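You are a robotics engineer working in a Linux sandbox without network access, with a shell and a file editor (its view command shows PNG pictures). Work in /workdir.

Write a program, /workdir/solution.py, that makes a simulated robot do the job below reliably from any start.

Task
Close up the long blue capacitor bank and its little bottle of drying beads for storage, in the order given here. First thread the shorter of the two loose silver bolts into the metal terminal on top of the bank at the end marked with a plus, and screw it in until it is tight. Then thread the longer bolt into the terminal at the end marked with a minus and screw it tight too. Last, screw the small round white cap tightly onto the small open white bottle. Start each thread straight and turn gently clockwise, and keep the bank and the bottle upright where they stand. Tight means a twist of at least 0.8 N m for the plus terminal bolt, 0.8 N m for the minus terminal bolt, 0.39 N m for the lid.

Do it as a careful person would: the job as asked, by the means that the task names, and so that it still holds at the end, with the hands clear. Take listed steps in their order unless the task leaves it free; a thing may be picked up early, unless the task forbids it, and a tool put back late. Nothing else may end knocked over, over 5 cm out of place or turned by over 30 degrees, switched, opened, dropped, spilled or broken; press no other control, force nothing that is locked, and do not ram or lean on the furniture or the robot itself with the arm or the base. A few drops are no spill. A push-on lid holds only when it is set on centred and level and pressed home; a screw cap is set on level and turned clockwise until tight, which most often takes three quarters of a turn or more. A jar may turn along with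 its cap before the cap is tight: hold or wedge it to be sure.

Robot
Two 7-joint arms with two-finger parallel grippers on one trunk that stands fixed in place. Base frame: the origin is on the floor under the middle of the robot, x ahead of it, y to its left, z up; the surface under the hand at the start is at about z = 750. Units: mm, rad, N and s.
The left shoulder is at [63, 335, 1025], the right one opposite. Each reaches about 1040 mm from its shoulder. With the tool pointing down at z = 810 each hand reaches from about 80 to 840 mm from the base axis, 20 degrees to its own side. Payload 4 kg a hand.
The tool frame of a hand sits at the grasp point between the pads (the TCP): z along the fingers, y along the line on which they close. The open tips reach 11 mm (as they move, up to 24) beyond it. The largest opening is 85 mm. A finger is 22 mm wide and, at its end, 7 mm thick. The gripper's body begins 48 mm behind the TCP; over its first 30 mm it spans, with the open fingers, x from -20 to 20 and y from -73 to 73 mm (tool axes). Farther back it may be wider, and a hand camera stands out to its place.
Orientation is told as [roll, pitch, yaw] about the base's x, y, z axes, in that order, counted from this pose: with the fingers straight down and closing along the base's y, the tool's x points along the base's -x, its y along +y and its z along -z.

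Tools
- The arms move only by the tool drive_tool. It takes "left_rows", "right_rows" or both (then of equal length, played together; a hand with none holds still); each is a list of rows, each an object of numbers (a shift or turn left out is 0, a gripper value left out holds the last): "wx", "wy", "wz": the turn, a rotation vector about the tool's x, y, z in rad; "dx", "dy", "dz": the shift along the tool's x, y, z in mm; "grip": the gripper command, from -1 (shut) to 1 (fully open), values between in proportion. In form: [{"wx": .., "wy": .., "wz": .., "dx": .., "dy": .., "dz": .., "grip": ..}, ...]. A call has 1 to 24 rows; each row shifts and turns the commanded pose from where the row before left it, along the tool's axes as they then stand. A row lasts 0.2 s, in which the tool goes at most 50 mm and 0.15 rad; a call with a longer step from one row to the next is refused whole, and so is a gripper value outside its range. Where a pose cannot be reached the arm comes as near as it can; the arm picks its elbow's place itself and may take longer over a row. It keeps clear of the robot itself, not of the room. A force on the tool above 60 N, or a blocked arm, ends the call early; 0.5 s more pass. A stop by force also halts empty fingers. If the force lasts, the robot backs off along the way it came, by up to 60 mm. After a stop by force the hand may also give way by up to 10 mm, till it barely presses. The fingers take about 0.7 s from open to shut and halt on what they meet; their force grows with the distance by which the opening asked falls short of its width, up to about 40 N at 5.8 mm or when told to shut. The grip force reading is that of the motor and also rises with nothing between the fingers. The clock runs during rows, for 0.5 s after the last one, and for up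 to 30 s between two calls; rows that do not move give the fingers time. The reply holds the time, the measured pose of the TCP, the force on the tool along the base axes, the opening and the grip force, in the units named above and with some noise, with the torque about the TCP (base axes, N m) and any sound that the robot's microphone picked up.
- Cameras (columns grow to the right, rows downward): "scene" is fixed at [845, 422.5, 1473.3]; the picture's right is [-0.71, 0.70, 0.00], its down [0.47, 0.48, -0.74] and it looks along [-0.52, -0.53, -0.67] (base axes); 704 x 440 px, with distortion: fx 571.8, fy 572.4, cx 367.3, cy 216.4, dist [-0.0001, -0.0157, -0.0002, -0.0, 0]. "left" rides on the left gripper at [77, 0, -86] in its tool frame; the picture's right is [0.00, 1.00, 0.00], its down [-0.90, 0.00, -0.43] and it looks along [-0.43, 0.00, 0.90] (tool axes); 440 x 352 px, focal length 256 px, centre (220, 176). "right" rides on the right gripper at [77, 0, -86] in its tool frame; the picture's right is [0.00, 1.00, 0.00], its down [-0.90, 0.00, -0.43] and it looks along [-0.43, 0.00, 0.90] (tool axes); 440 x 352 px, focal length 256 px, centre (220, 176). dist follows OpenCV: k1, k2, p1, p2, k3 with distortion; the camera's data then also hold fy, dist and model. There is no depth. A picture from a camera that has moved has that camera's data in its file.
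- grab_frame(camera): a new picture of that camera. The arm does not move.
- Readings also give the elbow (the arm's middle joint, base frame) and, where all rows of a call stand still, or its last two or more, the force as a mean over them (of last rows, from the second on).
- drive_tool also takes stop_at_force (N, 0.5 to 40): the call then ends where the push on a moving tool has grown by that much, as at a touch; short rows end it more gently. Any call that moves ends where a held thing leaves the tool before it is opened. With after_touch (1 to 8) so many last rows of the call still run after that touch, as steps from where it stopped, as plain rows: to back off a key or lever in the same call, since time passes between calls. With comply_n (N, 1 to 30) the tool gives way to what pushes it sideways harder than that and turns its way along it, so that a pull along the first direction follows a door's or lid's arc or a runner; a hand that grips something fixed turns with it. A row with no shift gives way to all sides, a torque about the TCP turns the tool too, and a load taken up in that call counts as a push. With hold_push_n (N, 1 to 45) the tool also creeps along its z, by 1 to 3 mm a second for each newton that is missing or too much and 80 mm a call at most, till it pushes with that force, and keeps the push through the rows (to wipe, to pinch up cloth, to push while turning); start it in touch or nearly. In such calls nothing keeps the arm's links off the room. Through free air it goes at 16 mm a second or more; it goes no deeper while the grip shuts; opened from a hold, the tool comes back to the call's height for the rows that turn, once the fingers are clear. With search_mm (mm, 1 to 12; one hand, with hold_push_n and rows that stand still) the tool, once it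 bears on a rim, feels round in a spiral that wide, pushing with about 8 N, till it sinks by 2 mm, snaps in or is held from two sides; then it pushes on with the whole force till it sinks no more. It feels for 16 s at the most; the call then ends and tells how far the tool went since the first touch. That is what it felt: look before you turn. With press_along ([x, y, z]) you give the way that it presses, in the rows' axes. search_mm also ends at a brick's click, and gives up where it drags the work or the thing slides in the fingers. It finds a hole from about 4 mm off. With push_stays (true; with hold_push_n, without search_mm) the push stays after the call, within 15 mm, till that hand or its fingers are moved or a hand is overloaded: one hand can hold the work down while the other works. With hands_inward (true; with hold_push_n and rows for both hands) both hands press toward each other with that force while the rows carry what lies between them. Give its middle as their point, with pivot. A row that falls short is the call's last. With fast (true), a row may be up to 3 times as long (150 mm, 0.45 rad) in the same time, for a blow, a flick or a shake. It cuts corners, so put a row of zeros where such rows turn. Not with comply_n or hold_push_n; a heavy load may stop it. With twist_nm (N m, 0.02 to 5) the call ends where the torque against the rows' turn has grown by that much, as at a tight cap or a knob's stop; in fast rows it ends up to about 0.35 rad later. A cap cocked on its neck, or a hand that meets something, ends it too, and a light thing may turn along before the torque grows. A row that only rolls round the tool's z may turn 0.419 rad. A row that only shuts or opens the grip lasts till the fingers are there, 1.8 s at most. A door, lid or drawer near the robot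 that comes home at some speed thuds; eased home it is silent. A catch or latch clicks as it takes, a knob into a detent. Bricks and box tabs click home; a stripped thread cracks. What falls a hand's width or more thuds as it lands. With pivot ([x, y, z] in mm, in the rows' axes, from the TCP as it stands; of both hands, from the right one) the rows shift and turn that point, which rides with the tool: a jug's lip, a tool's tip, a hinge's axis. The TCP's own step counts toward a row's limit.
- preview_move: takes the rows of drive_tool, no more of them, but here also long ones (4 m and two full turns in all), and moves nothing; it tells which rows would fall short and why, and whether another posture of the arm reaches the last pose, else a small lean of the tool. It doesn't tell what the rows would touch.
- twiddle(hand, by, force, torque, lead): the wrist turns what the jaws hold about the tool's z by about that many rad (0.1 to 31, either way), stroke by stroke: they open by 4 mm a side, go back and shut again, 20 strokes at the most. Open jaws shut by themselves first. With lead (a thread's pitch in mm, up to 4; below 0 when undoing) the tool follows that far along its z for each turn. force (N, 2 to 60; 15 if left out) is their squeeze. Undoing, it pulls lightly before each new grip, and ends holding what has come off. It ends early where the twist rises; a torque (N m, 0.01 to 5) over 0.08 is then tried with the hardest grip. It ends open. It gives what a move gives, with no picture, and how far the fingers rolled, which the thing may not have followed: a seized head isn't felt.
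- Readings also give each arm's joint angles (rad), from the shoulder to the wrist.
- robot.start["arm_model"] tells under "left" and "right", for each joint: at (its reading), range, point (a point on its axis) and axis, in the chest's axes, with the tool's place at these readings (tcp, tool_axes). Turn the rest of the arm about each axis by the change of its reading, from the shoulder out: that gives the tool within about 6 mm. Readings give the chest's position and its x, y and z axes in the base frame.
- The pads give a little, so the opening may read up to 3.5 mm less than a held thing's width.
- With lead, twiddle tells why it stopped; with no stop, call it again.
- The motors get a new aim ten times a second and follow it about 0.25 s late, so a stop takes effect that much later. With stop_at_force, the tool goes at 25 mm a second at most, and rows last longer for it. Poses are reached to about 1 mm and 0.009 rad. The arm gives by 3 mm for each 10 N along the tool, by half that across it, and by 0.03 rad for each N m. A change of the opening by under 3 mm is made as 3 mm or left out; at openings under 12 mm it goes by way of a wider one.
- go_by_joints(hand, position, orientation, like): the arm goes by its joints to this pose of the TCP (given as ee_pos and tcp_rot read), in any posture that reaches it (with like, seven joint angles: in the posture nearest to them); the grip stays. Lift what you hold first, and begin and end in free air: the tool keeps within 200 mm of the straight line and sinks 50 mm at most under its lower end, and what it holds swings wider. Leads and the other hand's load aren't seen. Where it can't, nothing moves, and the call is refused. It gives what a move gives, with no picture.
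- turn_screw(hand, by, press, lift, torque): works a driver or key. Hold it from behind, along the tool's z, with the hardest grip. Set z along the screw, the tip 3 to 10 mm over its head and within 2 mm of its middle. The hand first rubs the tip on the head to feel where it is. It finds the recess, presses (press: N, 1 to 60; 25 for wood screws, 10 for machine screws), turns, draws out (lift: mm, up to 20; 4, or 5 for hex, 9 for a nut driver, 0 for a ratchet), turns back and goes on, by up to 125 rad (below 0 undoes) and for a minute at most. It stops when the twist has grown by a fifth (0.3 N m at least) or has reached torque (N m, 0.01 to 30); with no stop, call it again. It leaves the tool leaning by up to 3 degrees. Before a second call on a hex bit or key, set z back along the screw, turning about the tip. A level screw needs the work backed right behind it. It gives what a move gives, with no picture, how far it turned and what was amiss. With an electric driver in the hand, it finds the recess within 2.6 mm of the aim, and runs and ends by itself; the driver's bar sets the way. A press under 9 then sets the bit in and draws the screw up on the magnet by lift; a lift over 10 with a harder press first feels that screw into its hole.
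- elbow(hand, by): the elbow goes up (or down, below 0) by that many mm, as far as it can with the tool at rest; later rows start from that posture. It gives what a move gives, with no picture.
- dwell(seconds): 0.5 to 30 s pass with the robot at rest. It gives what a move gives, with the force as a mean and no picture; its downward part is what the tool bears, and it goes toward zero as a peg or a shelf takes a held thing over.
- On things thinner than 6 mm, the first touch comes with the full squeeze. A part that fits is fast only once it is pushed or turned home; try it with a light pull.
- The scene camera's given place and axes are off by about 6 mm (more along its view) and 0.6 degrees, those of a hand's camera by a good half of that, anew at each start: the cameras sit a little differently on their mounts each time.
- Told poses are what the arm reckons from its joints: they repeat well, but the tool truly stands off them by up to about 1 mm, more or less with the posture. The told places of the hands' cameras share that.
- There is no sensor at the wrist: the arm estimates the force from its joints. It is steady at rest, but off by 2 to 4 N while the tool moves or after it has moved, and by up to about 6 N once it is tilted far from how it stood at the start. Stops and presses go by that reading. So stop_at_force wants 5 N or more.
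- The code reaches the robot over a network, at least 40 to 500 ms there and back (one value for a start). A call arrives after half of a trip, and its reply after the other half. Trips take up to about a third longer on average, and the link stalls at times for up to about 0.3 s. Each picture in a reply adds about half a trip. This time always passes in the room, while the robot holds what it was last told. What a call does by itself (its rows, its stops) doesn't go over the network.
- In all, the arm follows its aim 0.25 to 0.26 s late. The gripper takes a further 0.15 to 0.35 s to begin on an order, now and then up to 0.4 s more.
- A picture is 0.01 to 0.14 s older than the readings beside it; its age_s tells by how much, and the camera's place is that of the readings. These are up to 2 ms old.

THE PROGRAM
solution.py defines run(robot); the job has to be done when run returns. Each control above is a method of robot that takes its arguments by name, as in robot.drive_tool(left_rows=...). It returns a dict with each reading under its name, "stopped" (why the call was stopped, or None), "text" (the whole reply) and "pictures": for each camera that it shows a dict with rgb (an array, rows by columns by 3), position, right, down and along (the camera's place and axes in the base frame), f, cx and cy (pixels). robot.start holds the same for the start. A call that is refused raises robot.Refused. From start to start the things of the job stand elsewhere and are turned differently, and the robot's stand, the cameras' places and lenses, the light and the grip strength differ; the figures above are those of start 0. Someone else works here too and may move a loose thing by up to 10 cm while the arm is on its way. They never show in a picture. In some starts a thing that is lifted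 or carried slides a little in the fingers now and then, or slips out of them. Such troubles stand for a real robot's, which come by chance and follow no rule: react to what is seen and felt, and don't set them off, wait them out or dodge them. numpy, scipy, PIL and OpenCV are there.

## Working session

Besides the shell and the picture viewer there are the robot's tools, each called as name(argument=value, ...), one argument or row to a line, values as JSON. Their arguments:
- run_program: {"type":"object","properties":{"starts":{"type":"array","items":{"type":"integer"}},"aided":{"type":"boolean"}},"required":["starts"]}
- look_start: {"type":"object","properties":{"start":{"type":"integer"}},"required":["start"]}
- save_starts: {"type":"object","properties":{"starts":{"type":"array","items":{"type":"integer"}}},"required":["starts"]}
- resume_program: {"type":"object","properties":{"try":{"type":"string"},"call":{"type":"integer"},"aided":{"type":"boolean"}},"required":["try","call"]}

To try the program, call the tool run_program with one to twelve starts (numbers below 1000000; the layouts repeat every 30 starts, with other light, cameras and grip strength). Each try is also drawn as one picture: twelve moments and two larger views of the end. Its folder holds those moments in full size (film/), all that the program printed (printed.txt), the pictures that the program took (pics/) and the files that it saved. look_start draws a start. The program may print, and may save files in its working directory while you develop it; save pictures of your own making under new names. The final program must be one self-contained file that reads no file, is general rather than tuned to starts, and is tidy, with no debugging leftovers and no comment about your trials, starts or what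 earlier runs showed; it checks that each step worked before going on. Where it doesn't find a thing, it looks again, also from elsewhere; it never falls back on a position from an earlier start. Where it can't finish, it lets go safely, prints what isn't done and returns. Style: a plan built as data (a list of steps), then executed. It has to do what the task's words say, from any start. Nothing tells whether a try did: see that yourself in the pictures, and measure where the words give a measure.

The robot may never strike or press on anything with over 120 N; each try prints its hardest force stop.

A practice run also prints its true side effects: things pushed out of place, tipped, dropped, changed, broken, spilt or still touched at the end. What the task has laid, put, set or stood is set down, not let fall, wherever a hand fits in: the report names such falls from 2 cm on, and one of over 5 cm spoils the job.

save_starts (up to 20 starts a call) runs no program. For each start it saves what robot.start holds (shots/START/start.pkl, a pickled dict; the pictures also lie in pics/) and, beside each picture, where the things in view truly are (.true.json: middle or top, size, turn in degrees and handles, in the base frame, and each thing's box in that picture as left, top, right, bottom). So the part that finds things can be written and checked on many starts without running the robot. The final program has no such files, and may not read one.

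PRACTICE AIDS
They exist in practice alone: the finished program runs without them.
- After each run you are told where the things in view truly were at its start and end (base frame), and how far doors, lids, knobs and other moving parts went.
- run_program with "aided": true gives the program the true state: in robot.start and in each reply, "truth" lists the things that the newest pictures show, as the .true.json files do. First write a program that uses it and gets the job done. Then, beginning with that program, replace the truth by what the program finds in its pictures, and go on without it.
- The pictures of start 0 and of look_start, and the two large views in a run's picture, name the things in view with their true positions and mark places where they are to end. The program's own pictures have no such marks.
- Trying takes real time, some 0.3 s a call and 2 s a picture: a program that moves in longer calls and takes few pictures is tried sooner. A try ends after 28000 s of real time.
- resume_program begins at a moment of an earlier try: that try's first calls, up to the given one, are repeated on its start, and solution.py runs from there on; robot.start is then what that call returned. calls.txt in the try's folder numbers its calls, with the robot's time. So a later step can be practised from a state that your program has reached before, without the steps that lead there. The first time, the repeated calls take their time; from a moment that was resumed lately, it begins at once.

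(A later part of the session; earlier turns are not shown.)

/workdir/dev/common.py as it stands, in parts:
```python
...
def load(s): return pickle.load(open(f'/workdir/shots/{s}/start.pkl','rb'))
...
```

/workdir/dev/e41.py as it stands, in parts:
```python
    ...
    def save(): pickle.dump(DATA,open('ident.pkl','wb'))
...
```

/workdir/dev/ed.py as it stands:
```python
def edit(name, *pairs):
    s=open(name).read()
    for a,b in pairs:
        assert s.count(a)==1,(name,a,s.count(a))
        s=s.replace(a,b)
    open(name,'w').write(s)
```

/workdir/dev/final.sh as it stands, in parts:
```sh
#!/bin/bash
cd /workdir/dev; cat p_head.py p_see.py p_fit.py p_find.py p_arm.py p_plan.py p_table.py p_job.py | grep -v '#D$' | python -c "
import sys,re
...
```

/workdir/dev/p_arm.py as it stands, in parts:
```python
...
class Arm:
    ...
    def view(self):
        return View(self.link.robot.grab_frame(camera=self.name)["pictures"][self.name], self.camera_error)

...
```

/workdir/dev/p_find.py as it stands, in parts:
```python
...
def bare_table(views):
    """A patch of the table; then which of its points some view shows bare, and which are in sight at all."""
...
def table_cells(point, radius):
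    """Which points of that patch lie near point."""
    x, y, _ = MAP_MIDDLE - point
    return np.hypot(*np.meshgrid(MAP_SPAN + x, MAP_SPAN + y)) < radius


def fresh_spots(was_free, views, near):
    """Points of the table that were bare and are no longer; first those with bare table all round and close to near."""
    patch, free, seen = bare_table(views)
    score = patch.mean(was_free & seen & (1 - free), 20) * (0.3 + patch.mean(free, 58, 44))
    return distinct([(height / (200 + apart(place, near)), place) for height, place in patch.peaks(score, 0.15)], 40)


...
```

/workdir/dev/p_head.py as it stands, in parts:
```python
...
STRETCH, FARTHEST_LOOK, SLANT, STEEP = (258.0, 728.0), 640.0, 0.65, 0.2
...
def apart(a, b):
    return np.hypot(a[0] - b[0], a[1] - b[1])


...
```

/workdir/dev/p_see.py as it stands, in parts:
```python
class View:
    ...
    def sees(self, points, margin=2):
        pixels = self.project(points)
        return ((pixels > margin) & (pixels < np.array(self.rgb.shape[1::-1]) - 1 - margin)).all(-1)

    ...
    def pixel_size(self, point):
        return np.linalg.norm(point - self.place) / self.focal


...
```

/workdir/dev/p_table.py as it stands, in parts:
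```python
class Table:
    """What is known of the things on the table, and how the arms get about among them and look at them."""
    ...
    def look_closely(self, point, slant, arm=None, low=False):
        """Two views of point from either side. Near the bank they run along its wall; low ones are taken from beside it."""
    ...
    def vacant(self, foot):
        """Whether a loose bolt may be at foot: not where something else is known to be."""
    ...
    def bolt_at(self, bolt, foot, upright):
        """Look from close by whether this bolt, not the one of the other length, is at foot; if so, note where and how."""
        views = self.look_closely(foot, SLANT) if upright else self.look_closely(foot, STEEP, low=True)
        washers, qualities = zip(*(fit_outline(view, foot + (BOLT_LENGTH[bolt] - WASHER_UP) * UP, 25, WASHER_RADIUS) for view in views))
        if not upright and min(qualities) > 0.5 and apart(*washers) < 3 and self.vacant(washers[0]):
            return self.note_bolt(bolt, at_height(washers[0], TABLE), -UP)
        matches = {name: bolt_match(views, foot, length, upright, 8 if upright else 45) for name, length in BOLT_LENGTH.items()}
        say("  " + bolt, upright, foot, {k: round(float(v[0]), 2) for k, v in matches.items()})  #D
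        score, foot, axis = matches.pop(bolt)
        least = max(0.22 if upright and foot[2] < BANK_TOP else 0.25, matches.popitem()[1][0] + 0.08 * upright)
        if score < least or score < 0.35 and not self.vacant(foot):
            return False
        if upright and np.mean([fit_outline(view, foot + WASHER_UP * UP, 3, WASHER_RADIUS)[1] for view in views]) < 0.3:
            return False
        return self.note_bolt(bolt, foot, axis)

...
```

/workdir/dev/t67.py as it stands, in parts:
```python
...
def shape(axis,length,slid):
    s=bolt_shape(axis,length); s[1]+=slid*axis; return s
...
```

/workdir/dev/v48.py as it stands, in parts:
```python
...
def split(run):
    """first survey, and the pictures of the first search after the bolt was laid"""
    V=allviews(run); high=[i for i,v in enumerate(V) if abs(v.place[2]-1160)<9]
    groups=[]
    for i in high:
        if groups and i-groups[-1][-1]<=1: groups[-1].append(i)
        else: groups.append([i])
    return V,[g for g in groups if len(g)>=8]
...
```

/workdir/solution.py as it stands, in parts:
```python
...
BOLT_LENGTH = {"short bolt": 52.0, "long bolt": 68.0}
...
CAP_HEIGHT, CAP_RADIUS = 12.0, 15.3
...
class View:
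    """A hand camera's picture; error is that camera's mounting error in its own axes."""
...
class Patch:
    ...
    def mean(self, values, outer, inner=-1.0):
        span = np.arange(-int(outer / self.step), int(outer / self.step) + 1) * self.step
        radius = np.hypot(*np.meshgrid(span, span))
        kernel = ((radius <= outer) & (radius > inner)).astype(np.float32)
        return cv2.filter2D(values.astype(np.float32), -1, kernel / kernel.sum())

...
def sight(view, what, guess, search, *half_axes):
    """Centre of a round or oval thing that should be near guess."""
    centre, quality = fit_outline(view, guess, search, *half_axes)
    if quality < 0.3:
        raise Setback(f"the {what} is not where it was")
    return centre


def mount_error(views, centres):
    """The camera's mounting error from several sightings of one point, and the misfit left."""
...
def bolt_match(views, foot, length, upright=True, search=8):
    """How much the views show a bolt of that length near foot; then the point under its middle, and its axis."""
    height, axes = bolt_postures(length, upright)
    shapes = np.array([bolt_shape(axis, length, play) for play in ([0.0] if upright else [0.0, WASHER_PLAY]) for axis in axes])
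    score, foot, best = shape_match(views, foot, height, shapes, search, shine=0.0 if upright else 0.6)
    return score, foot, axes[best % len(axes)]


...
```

View /workdir/runs/106_start420/film.png

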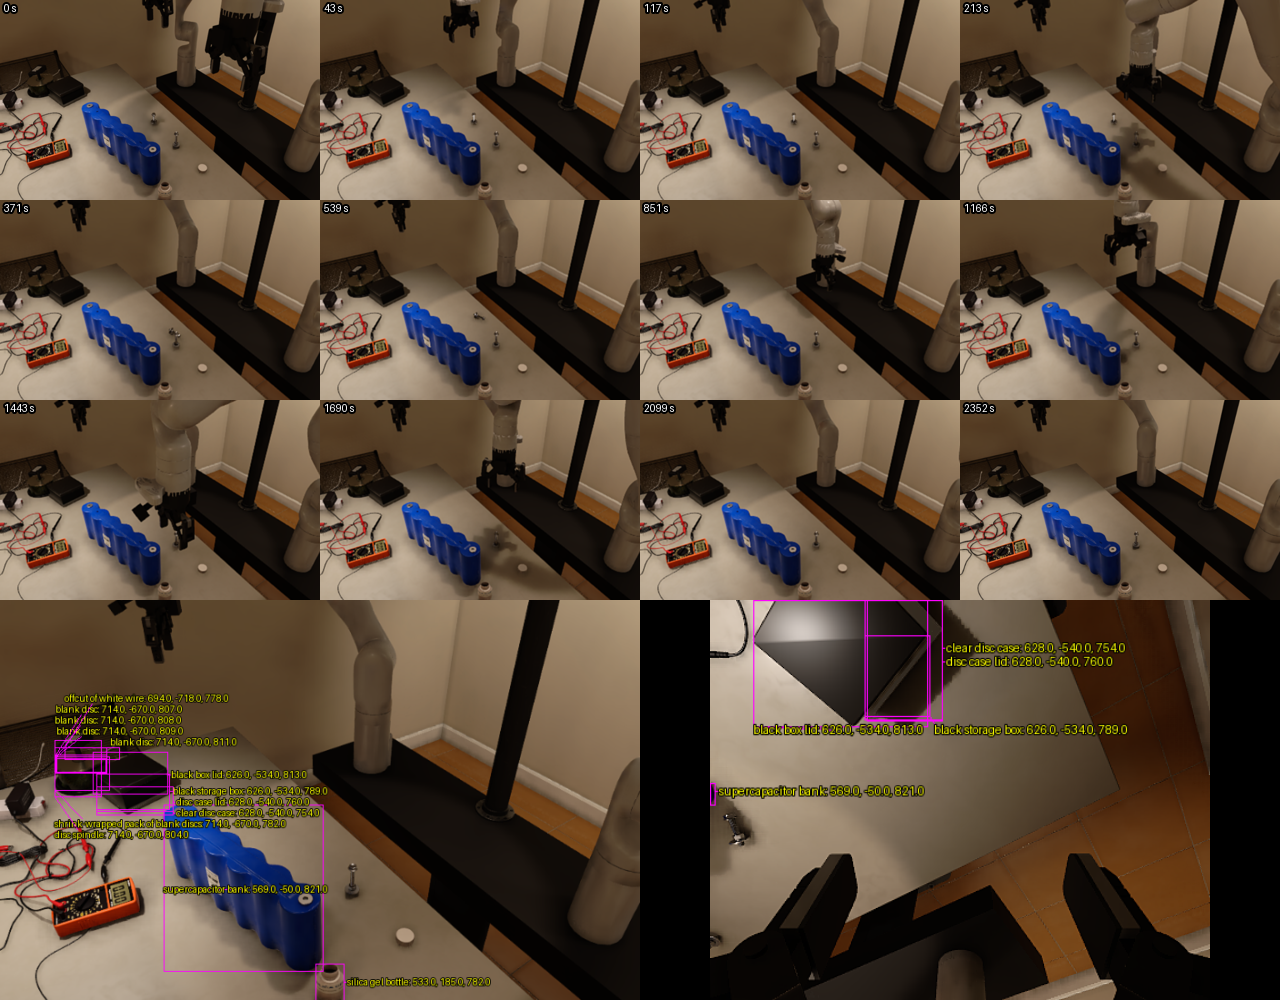

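```bash
cd /workdir; python3 -c "
from PIL import Image, ImageDraw
n=['317_right','321_right','324_right','327_right','330_right','334_right','338_right','341_right','344_right','346_right','349_right','351_right']
m=Image.new('RGB',(1760,1056))
for i,k in enumerate(n):
    im=Image.open(f'runs/106_start420/pics/{k}.png').convert('RGB'); ImageDraw.Draw(im).text((4,4),k,fill='yellow'); m.paste(im,(i%4*440,i//4*352))
m.save('dev/m420.png')"; cd dev; grep -v '#D' p_find.py | sed -n '/^def bare_table/,/^def fresh_spots/p'; grep -n -A6 "^def table_cells" ../solution.py; cat > t420.py <<'EOF'
import sys,json,glob,os; sys.path.insert(0,'/workdir')
from solution import *
from PIL import Image
d='106_start420'
K={int(os.path.basename(f).split('_')[0]):os.path.basename(f)[:-4] for f in glob.glob(f'/workdir/runs/{d}/pics/*.png')}
def pic(k):
    p=json.load(open(f'/workdir/runs/{d}/pics/{k}.json')); p['rgb']=np.array(Image.open(f'/workdir/runs/{d}/pics/{k}.png').convert('RGB')); return p
err={}
cap0=np.array([370,170,762.])
for h,ks in (('left',[36,39,41,44,46,48]),('right',[54,56,58,61,63,65])):
    V=[View(pic(K[k])) for k in ks]; err[h]=mount_error(V,[sight(v,'cap',cap0,25,CAP_RADIUS) for v in V])[0]
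def VS(a,b): return [View(pic(K[k]),err[K[k].split('_')[1]]) for k in sorted(K) if a<=k<=b]
first=[View(pic('000_'+h),err[h]) for h in err]+VS(1,106)
homes=[np.array([380,-130,759.]),np.array([380,30,759.])]
patch,f0,s0=bare_table(first); fb=np.any([f0,*(table_cells(h,50) for h in homes)],0)
now=VS(275,327); _,f1,s1=bare_table(now)
for p in fresh_spots(fb,now,np.array([480,-130,900.]))[:8]: print('fresh',p.round(),fb[table_cells(p,15)].mean().round(2))
Image.fromarray(np.hstack([np.uint8(fb)*255,np.uint8(f1>0.5)*200+np.uint8(s1)*55])).resize((f0.shape[1]*4,f0.shape[0]*2)).save('b420.png')
for a,b in ((330,334),(338,341),(344,346),(349,351)):
    v=VS(a,b); print(a,[x.place.round() for x in v])
EOF
python3 t420.py
```

```text
def bare_table(views):
    """A patch of the table; then which of its points some view shows bare, and which are in sight at all."""
    free = seen = np.zeros((len(MAP_SPAN),) * 2, np.uint8)
    for view in views:
        patch = Patch(view, MAP_MIDDLE, MAP_SPAN[-1], MAP_SPAN[1] - MAP_SPAN[0])
        near = patch.seen & (np.linalg.norm(patch.points - view.place, axis=-1) < 620)
        calm = near & (patch.mean(patch.busy, 5) < 0.25) & patch.plain()
        if calm.sum() > 100:
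            shade = np.log((cv2.blur(patch.rgb, (3, 3)) + 8) / (np.median(patch.rgb[calm], 0) + 8))
            alike = calm & (abs(shade - shade[..., 1:2]).max(-1) < 0.22) & (shade[..., 1] > -0.9)
            free = free | cv2.morphologyEx(alike.astype(np.uint8), cv2.MORPH_OPEN, np.ones((7, 7)))
            seen = seen | near
    return patch, free, seen


def table_cells(point, radius):
    """Which points of that patch lie near point."""
    x, y, _ = MAP_MIDDLE - point
    return np.hypot(*np.meshgrid(MAP_SPAN + x, MAP_SPAN + y)) < radius


def fresh_spots(was_free, views, near):
457:def table_cells(point, radius):
458-    """Which points of that patch lie near point."""
459-    x, y, _ = MAP_MIDDLE - point
460-    return np.hypot(*np.meshgrid(MAP_SPAN + x, MAP_SPAN + y)) < radius
461-
462-
463-def fresh_spots(was_free, views, near):
fresh [ 510. -202.  750.] 0.97
fresh [380.  32. 750.] 1.0
fresh [ 180. -132.  750.] 1.0
fresh [ 488. -128.  750.] 1.0
fresh [ 368. -688.  750.] 1.0
fresh [ 268. -175.  750.] 0.85
fresh [530. 198. 750.] 0.72
fresh [400. 640. 750.] 1.0
330 [array([ 464., -170.,  963.]), array([ 485., -254.,  964.])]
338 [array([ 223., -149.,  964.]), array([ 138., -140.,  964.])]
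344 [array([ 347., -728.,  962.]), array([ 385., -648.,  964.])]
349 [array([ 232., -679.,  965.]), array([ 278., -606.,  963.])]
```

View /workdir/dev/m420.png

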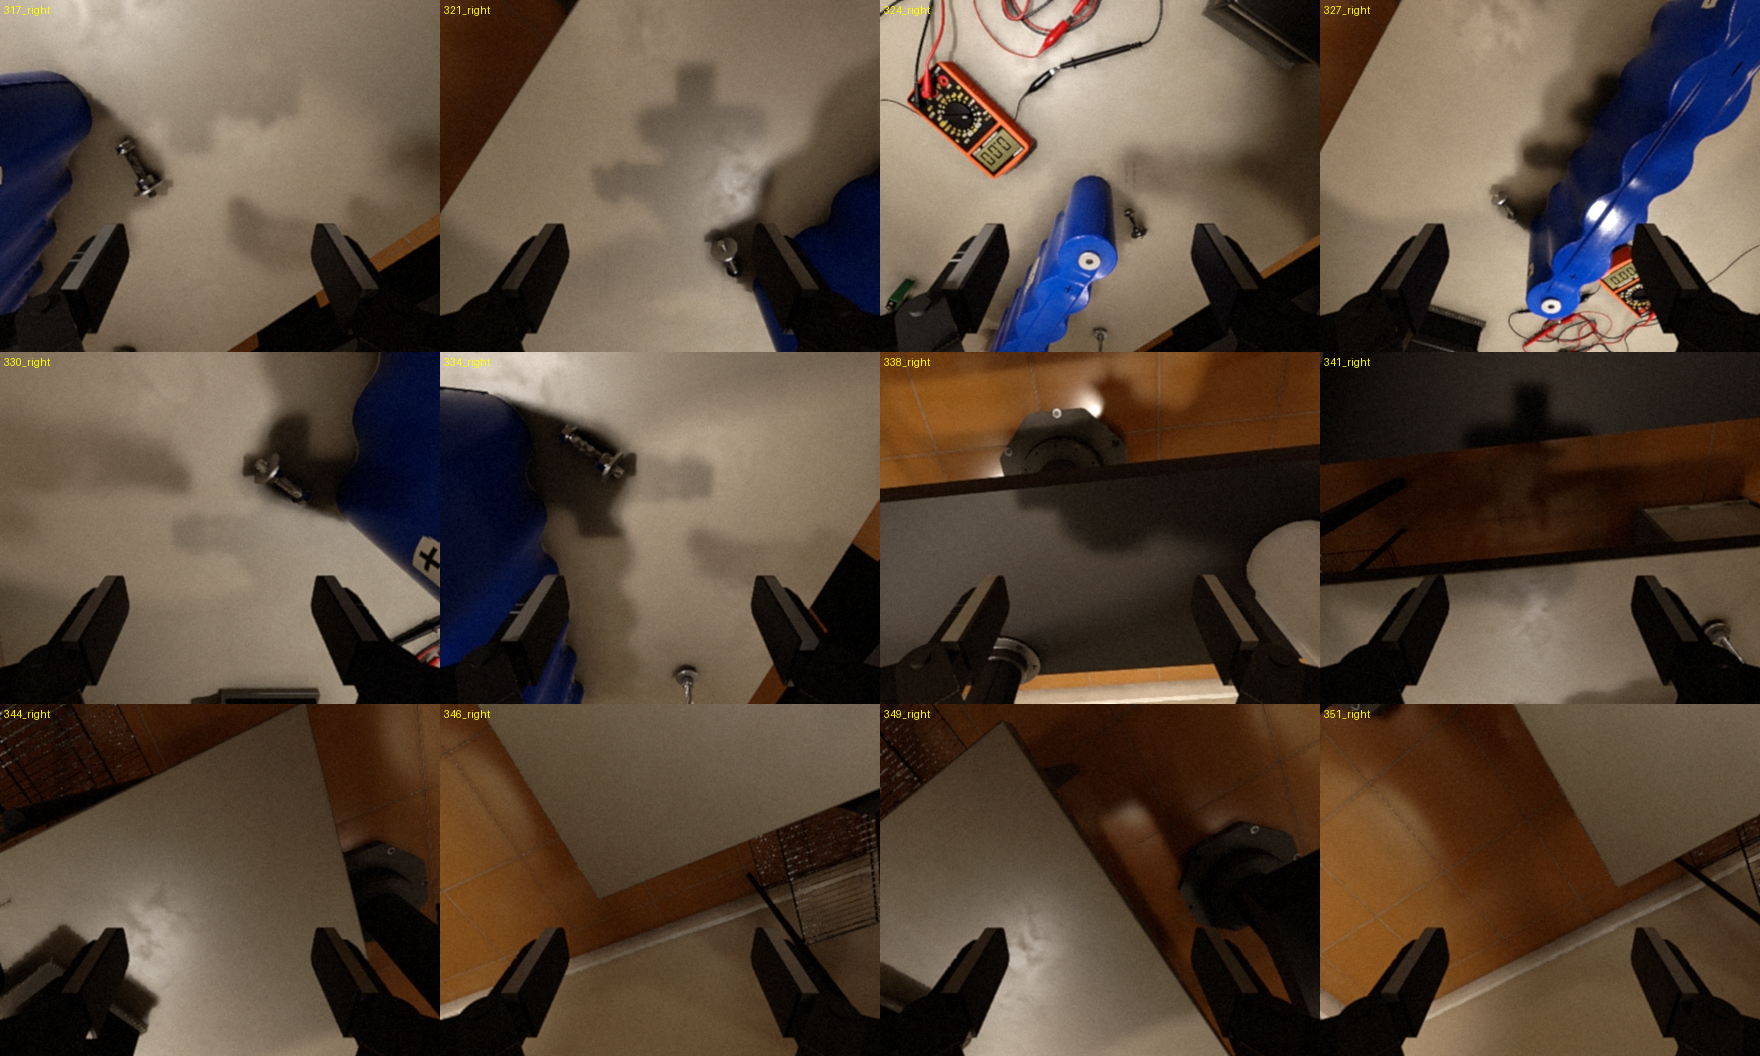

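```bash
cd /workdir/dev; grep -v '#D' ../solution.py | sed -n '/^def bolt_match/,/^def bottle_match/p' | head -60; grep -n -B1 -A22 "^def outline_match\|^def edge_match\|^def best_pose" ../solution.py | head -70; sed -n '/^class View/,/^class Patch/p' ../solution.py | grep "def \|self\.[a-z_]* =" ; sed -i '/^first=/,$d' t420.py; cat >> t420.py <<'EOF'
import time
foot=np.array([510,-202,750.])
one=lambda k:VS(k,k)[0]
for ks in ((330,334),(317,321),(324,327),(317,321,330,334),(317,321,324,327,330,334)):
    t=time.time(); V=[one(k) for k in ks]; s,f,a=bolt_match(V,foot,BOLT_LENGTH['short bolt'],False,45)
    print(ks,round(s,2),f.round(1),a.round(2),'long',round(bolt_match(V,foot,BOLT_LENGTH['long bolt'],False,45)[0],2),round(time.time()-t,1))
EOF
timeout 200 python3 t420.py
```

```text
def bolt_match(views, foot, length, upright=True, search=8):
    """How much the views show a bolt of that length near foot; then the point under its middle, and its axis."""
    height, axes = bolt_postures(length, upright)
    shapes = np.array([bolt_shape(axis, length, play) for play in ([0.0] if upright else [0.0, WASHER_PLAY]) for axis in axes])
    score, foot, best = shape_match(views, foot, height, shapes, search, shine=0.0 if upright else 0.6)
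    return score, foot, axes[best % len(axes)]


def bottle_match(views, place, capped):
    def __init__(self, picture, error=np.zeros(6)):
        self.picture = picture
        self.rgb = np.asarray(picture["rgb"], np.float32)
        self.place = np.array(picture["position"], float) + error[:3] @ axes
        self.axes = turn(error[3:]) @ axes
        self.focal, self.middle = picture["f"], np.array([picture["cx"], picture["cy"]])
    def project(self, points):
    def on_plane(self, pixel, z):
    def behind(self, points, z):
    def sees(self, points, margin=2):
    def colours(self, points):
    def pixel_size(self, point):
(330, 334) 0.18 [ 527.7 -210.3  750. ] [ 0.9  -0.4  -0.15] long 0.17 4.2
(317, 321) 0.28 [ 527.7 -209.6  750. ] [ 0.92 -0.35 -0.15] long 0.17 4.2
(324, 327) 0.29 [ 527.3 -209.9  750. ] [ 0.92 -0.35 -0.15] long 0.18 4.2
(317, 321, 330, 334) 0.24 [ 527.6 -209.7  750. ] [ 0.92 -0.35 -0.15] long 0.17 8.1
(317, 321, 324, 327, 330, 334) 0.27 [ 527.5 -209.7  750. ] [ 0.92 -0.35 -0.15] long 0.17 12.2
```

```bash
cd /workdir/dev; python3 - <<'EOF'
from ed import edit
edit('p_table.py',
("""        views = self.look_closely(foot, SLANT) if upright else self.look_closely(foot, STEEP, low=True)
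""","""        earlier = sorted((view for view in self.views() if view.sees(foot, 30)), key=lambda view: view.pixel_size(foot))[:2]
        views = self.look_closely(foot, SLANT) if upright else self.look_closely(foot, STEEP, low=True)
"""),
("""        if score < least or score < 0.35 and not self.vacant(foot):
""","""        if score < least and earlier and not upright:  # the hand's own shadow may have dimmed it
            second = bolt_match(earlier, foot, BOLT_LENGTH[bolt], False, 45)
            if apart(second[1], foot) < 2:
                score, foot, axis = second
        if score < least or score < 0.35 and not self.vacant(foot):
"""))
EOF
./final.sh; sed -i '/^import time/,$d' t420.py; cat >> t420.py <<'EOF'
from multiprocessing import Pool
def trial(a):
    lo,(k1,k2),foot=a
    T=Table.__new__(Table); T.places={}; T.lying={}; T.lost={}
    T.views=lambda:VS(lo,k1-1); T.look_closely=lambda *a,**k:VS(k1,k2); T.vacant=lambda f:True
    return k1,T.bolt_at('short bolt',np.array(foot+(750.,)),False),T.places
with Pool(6) as P:
    for r in P.map(trial,[(275,(330,334),(510,-202)),(275,(338,341),(180,-132)),(275,(344,346),(368,-688)),(363,(415,419),(512,-204)),(446,(505,509),(512,-204)),(544,(597,601),(512,-204))]): print(r)
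EOF
timeout 150 python3 t420.py
```

```text
unused name origin
unused name righting
undefined set()
1689 lines; longest 143 over 130: 17
(330, True, {'short bolt': array([ 527.3841239 , -209.49292888,  759.3       ])})
(338, False, {})
(344, False, {})
(415, False, {})
(505, False, {})
(597, False, {})
```

```bash
cd /workdir/dev; mkdir -p bak13; cp p_*.py bak13/; cp ../solution.py bak13/solution_107.py; diff bak12/solution_106.py ../solution.py; grep -c "#D\|open(\|truth" ../solution.py
```

```text
1111a1112
>         earlier = sorted((view for view in self.views() if view.sees(foot, 30)), key=lambda view: view.pixel_size(foot))[:2]
1118a1120,1123
>         if score < least and earlier and not upright:  # the hand's own shadow may have dimmed it
>             second = bolt_match(earlier, foot, BOLT_LENGTH[bolt], False, 45)
>             if apart(second[1], foot) < 2:
>                 score, foot, axis = second
0
```

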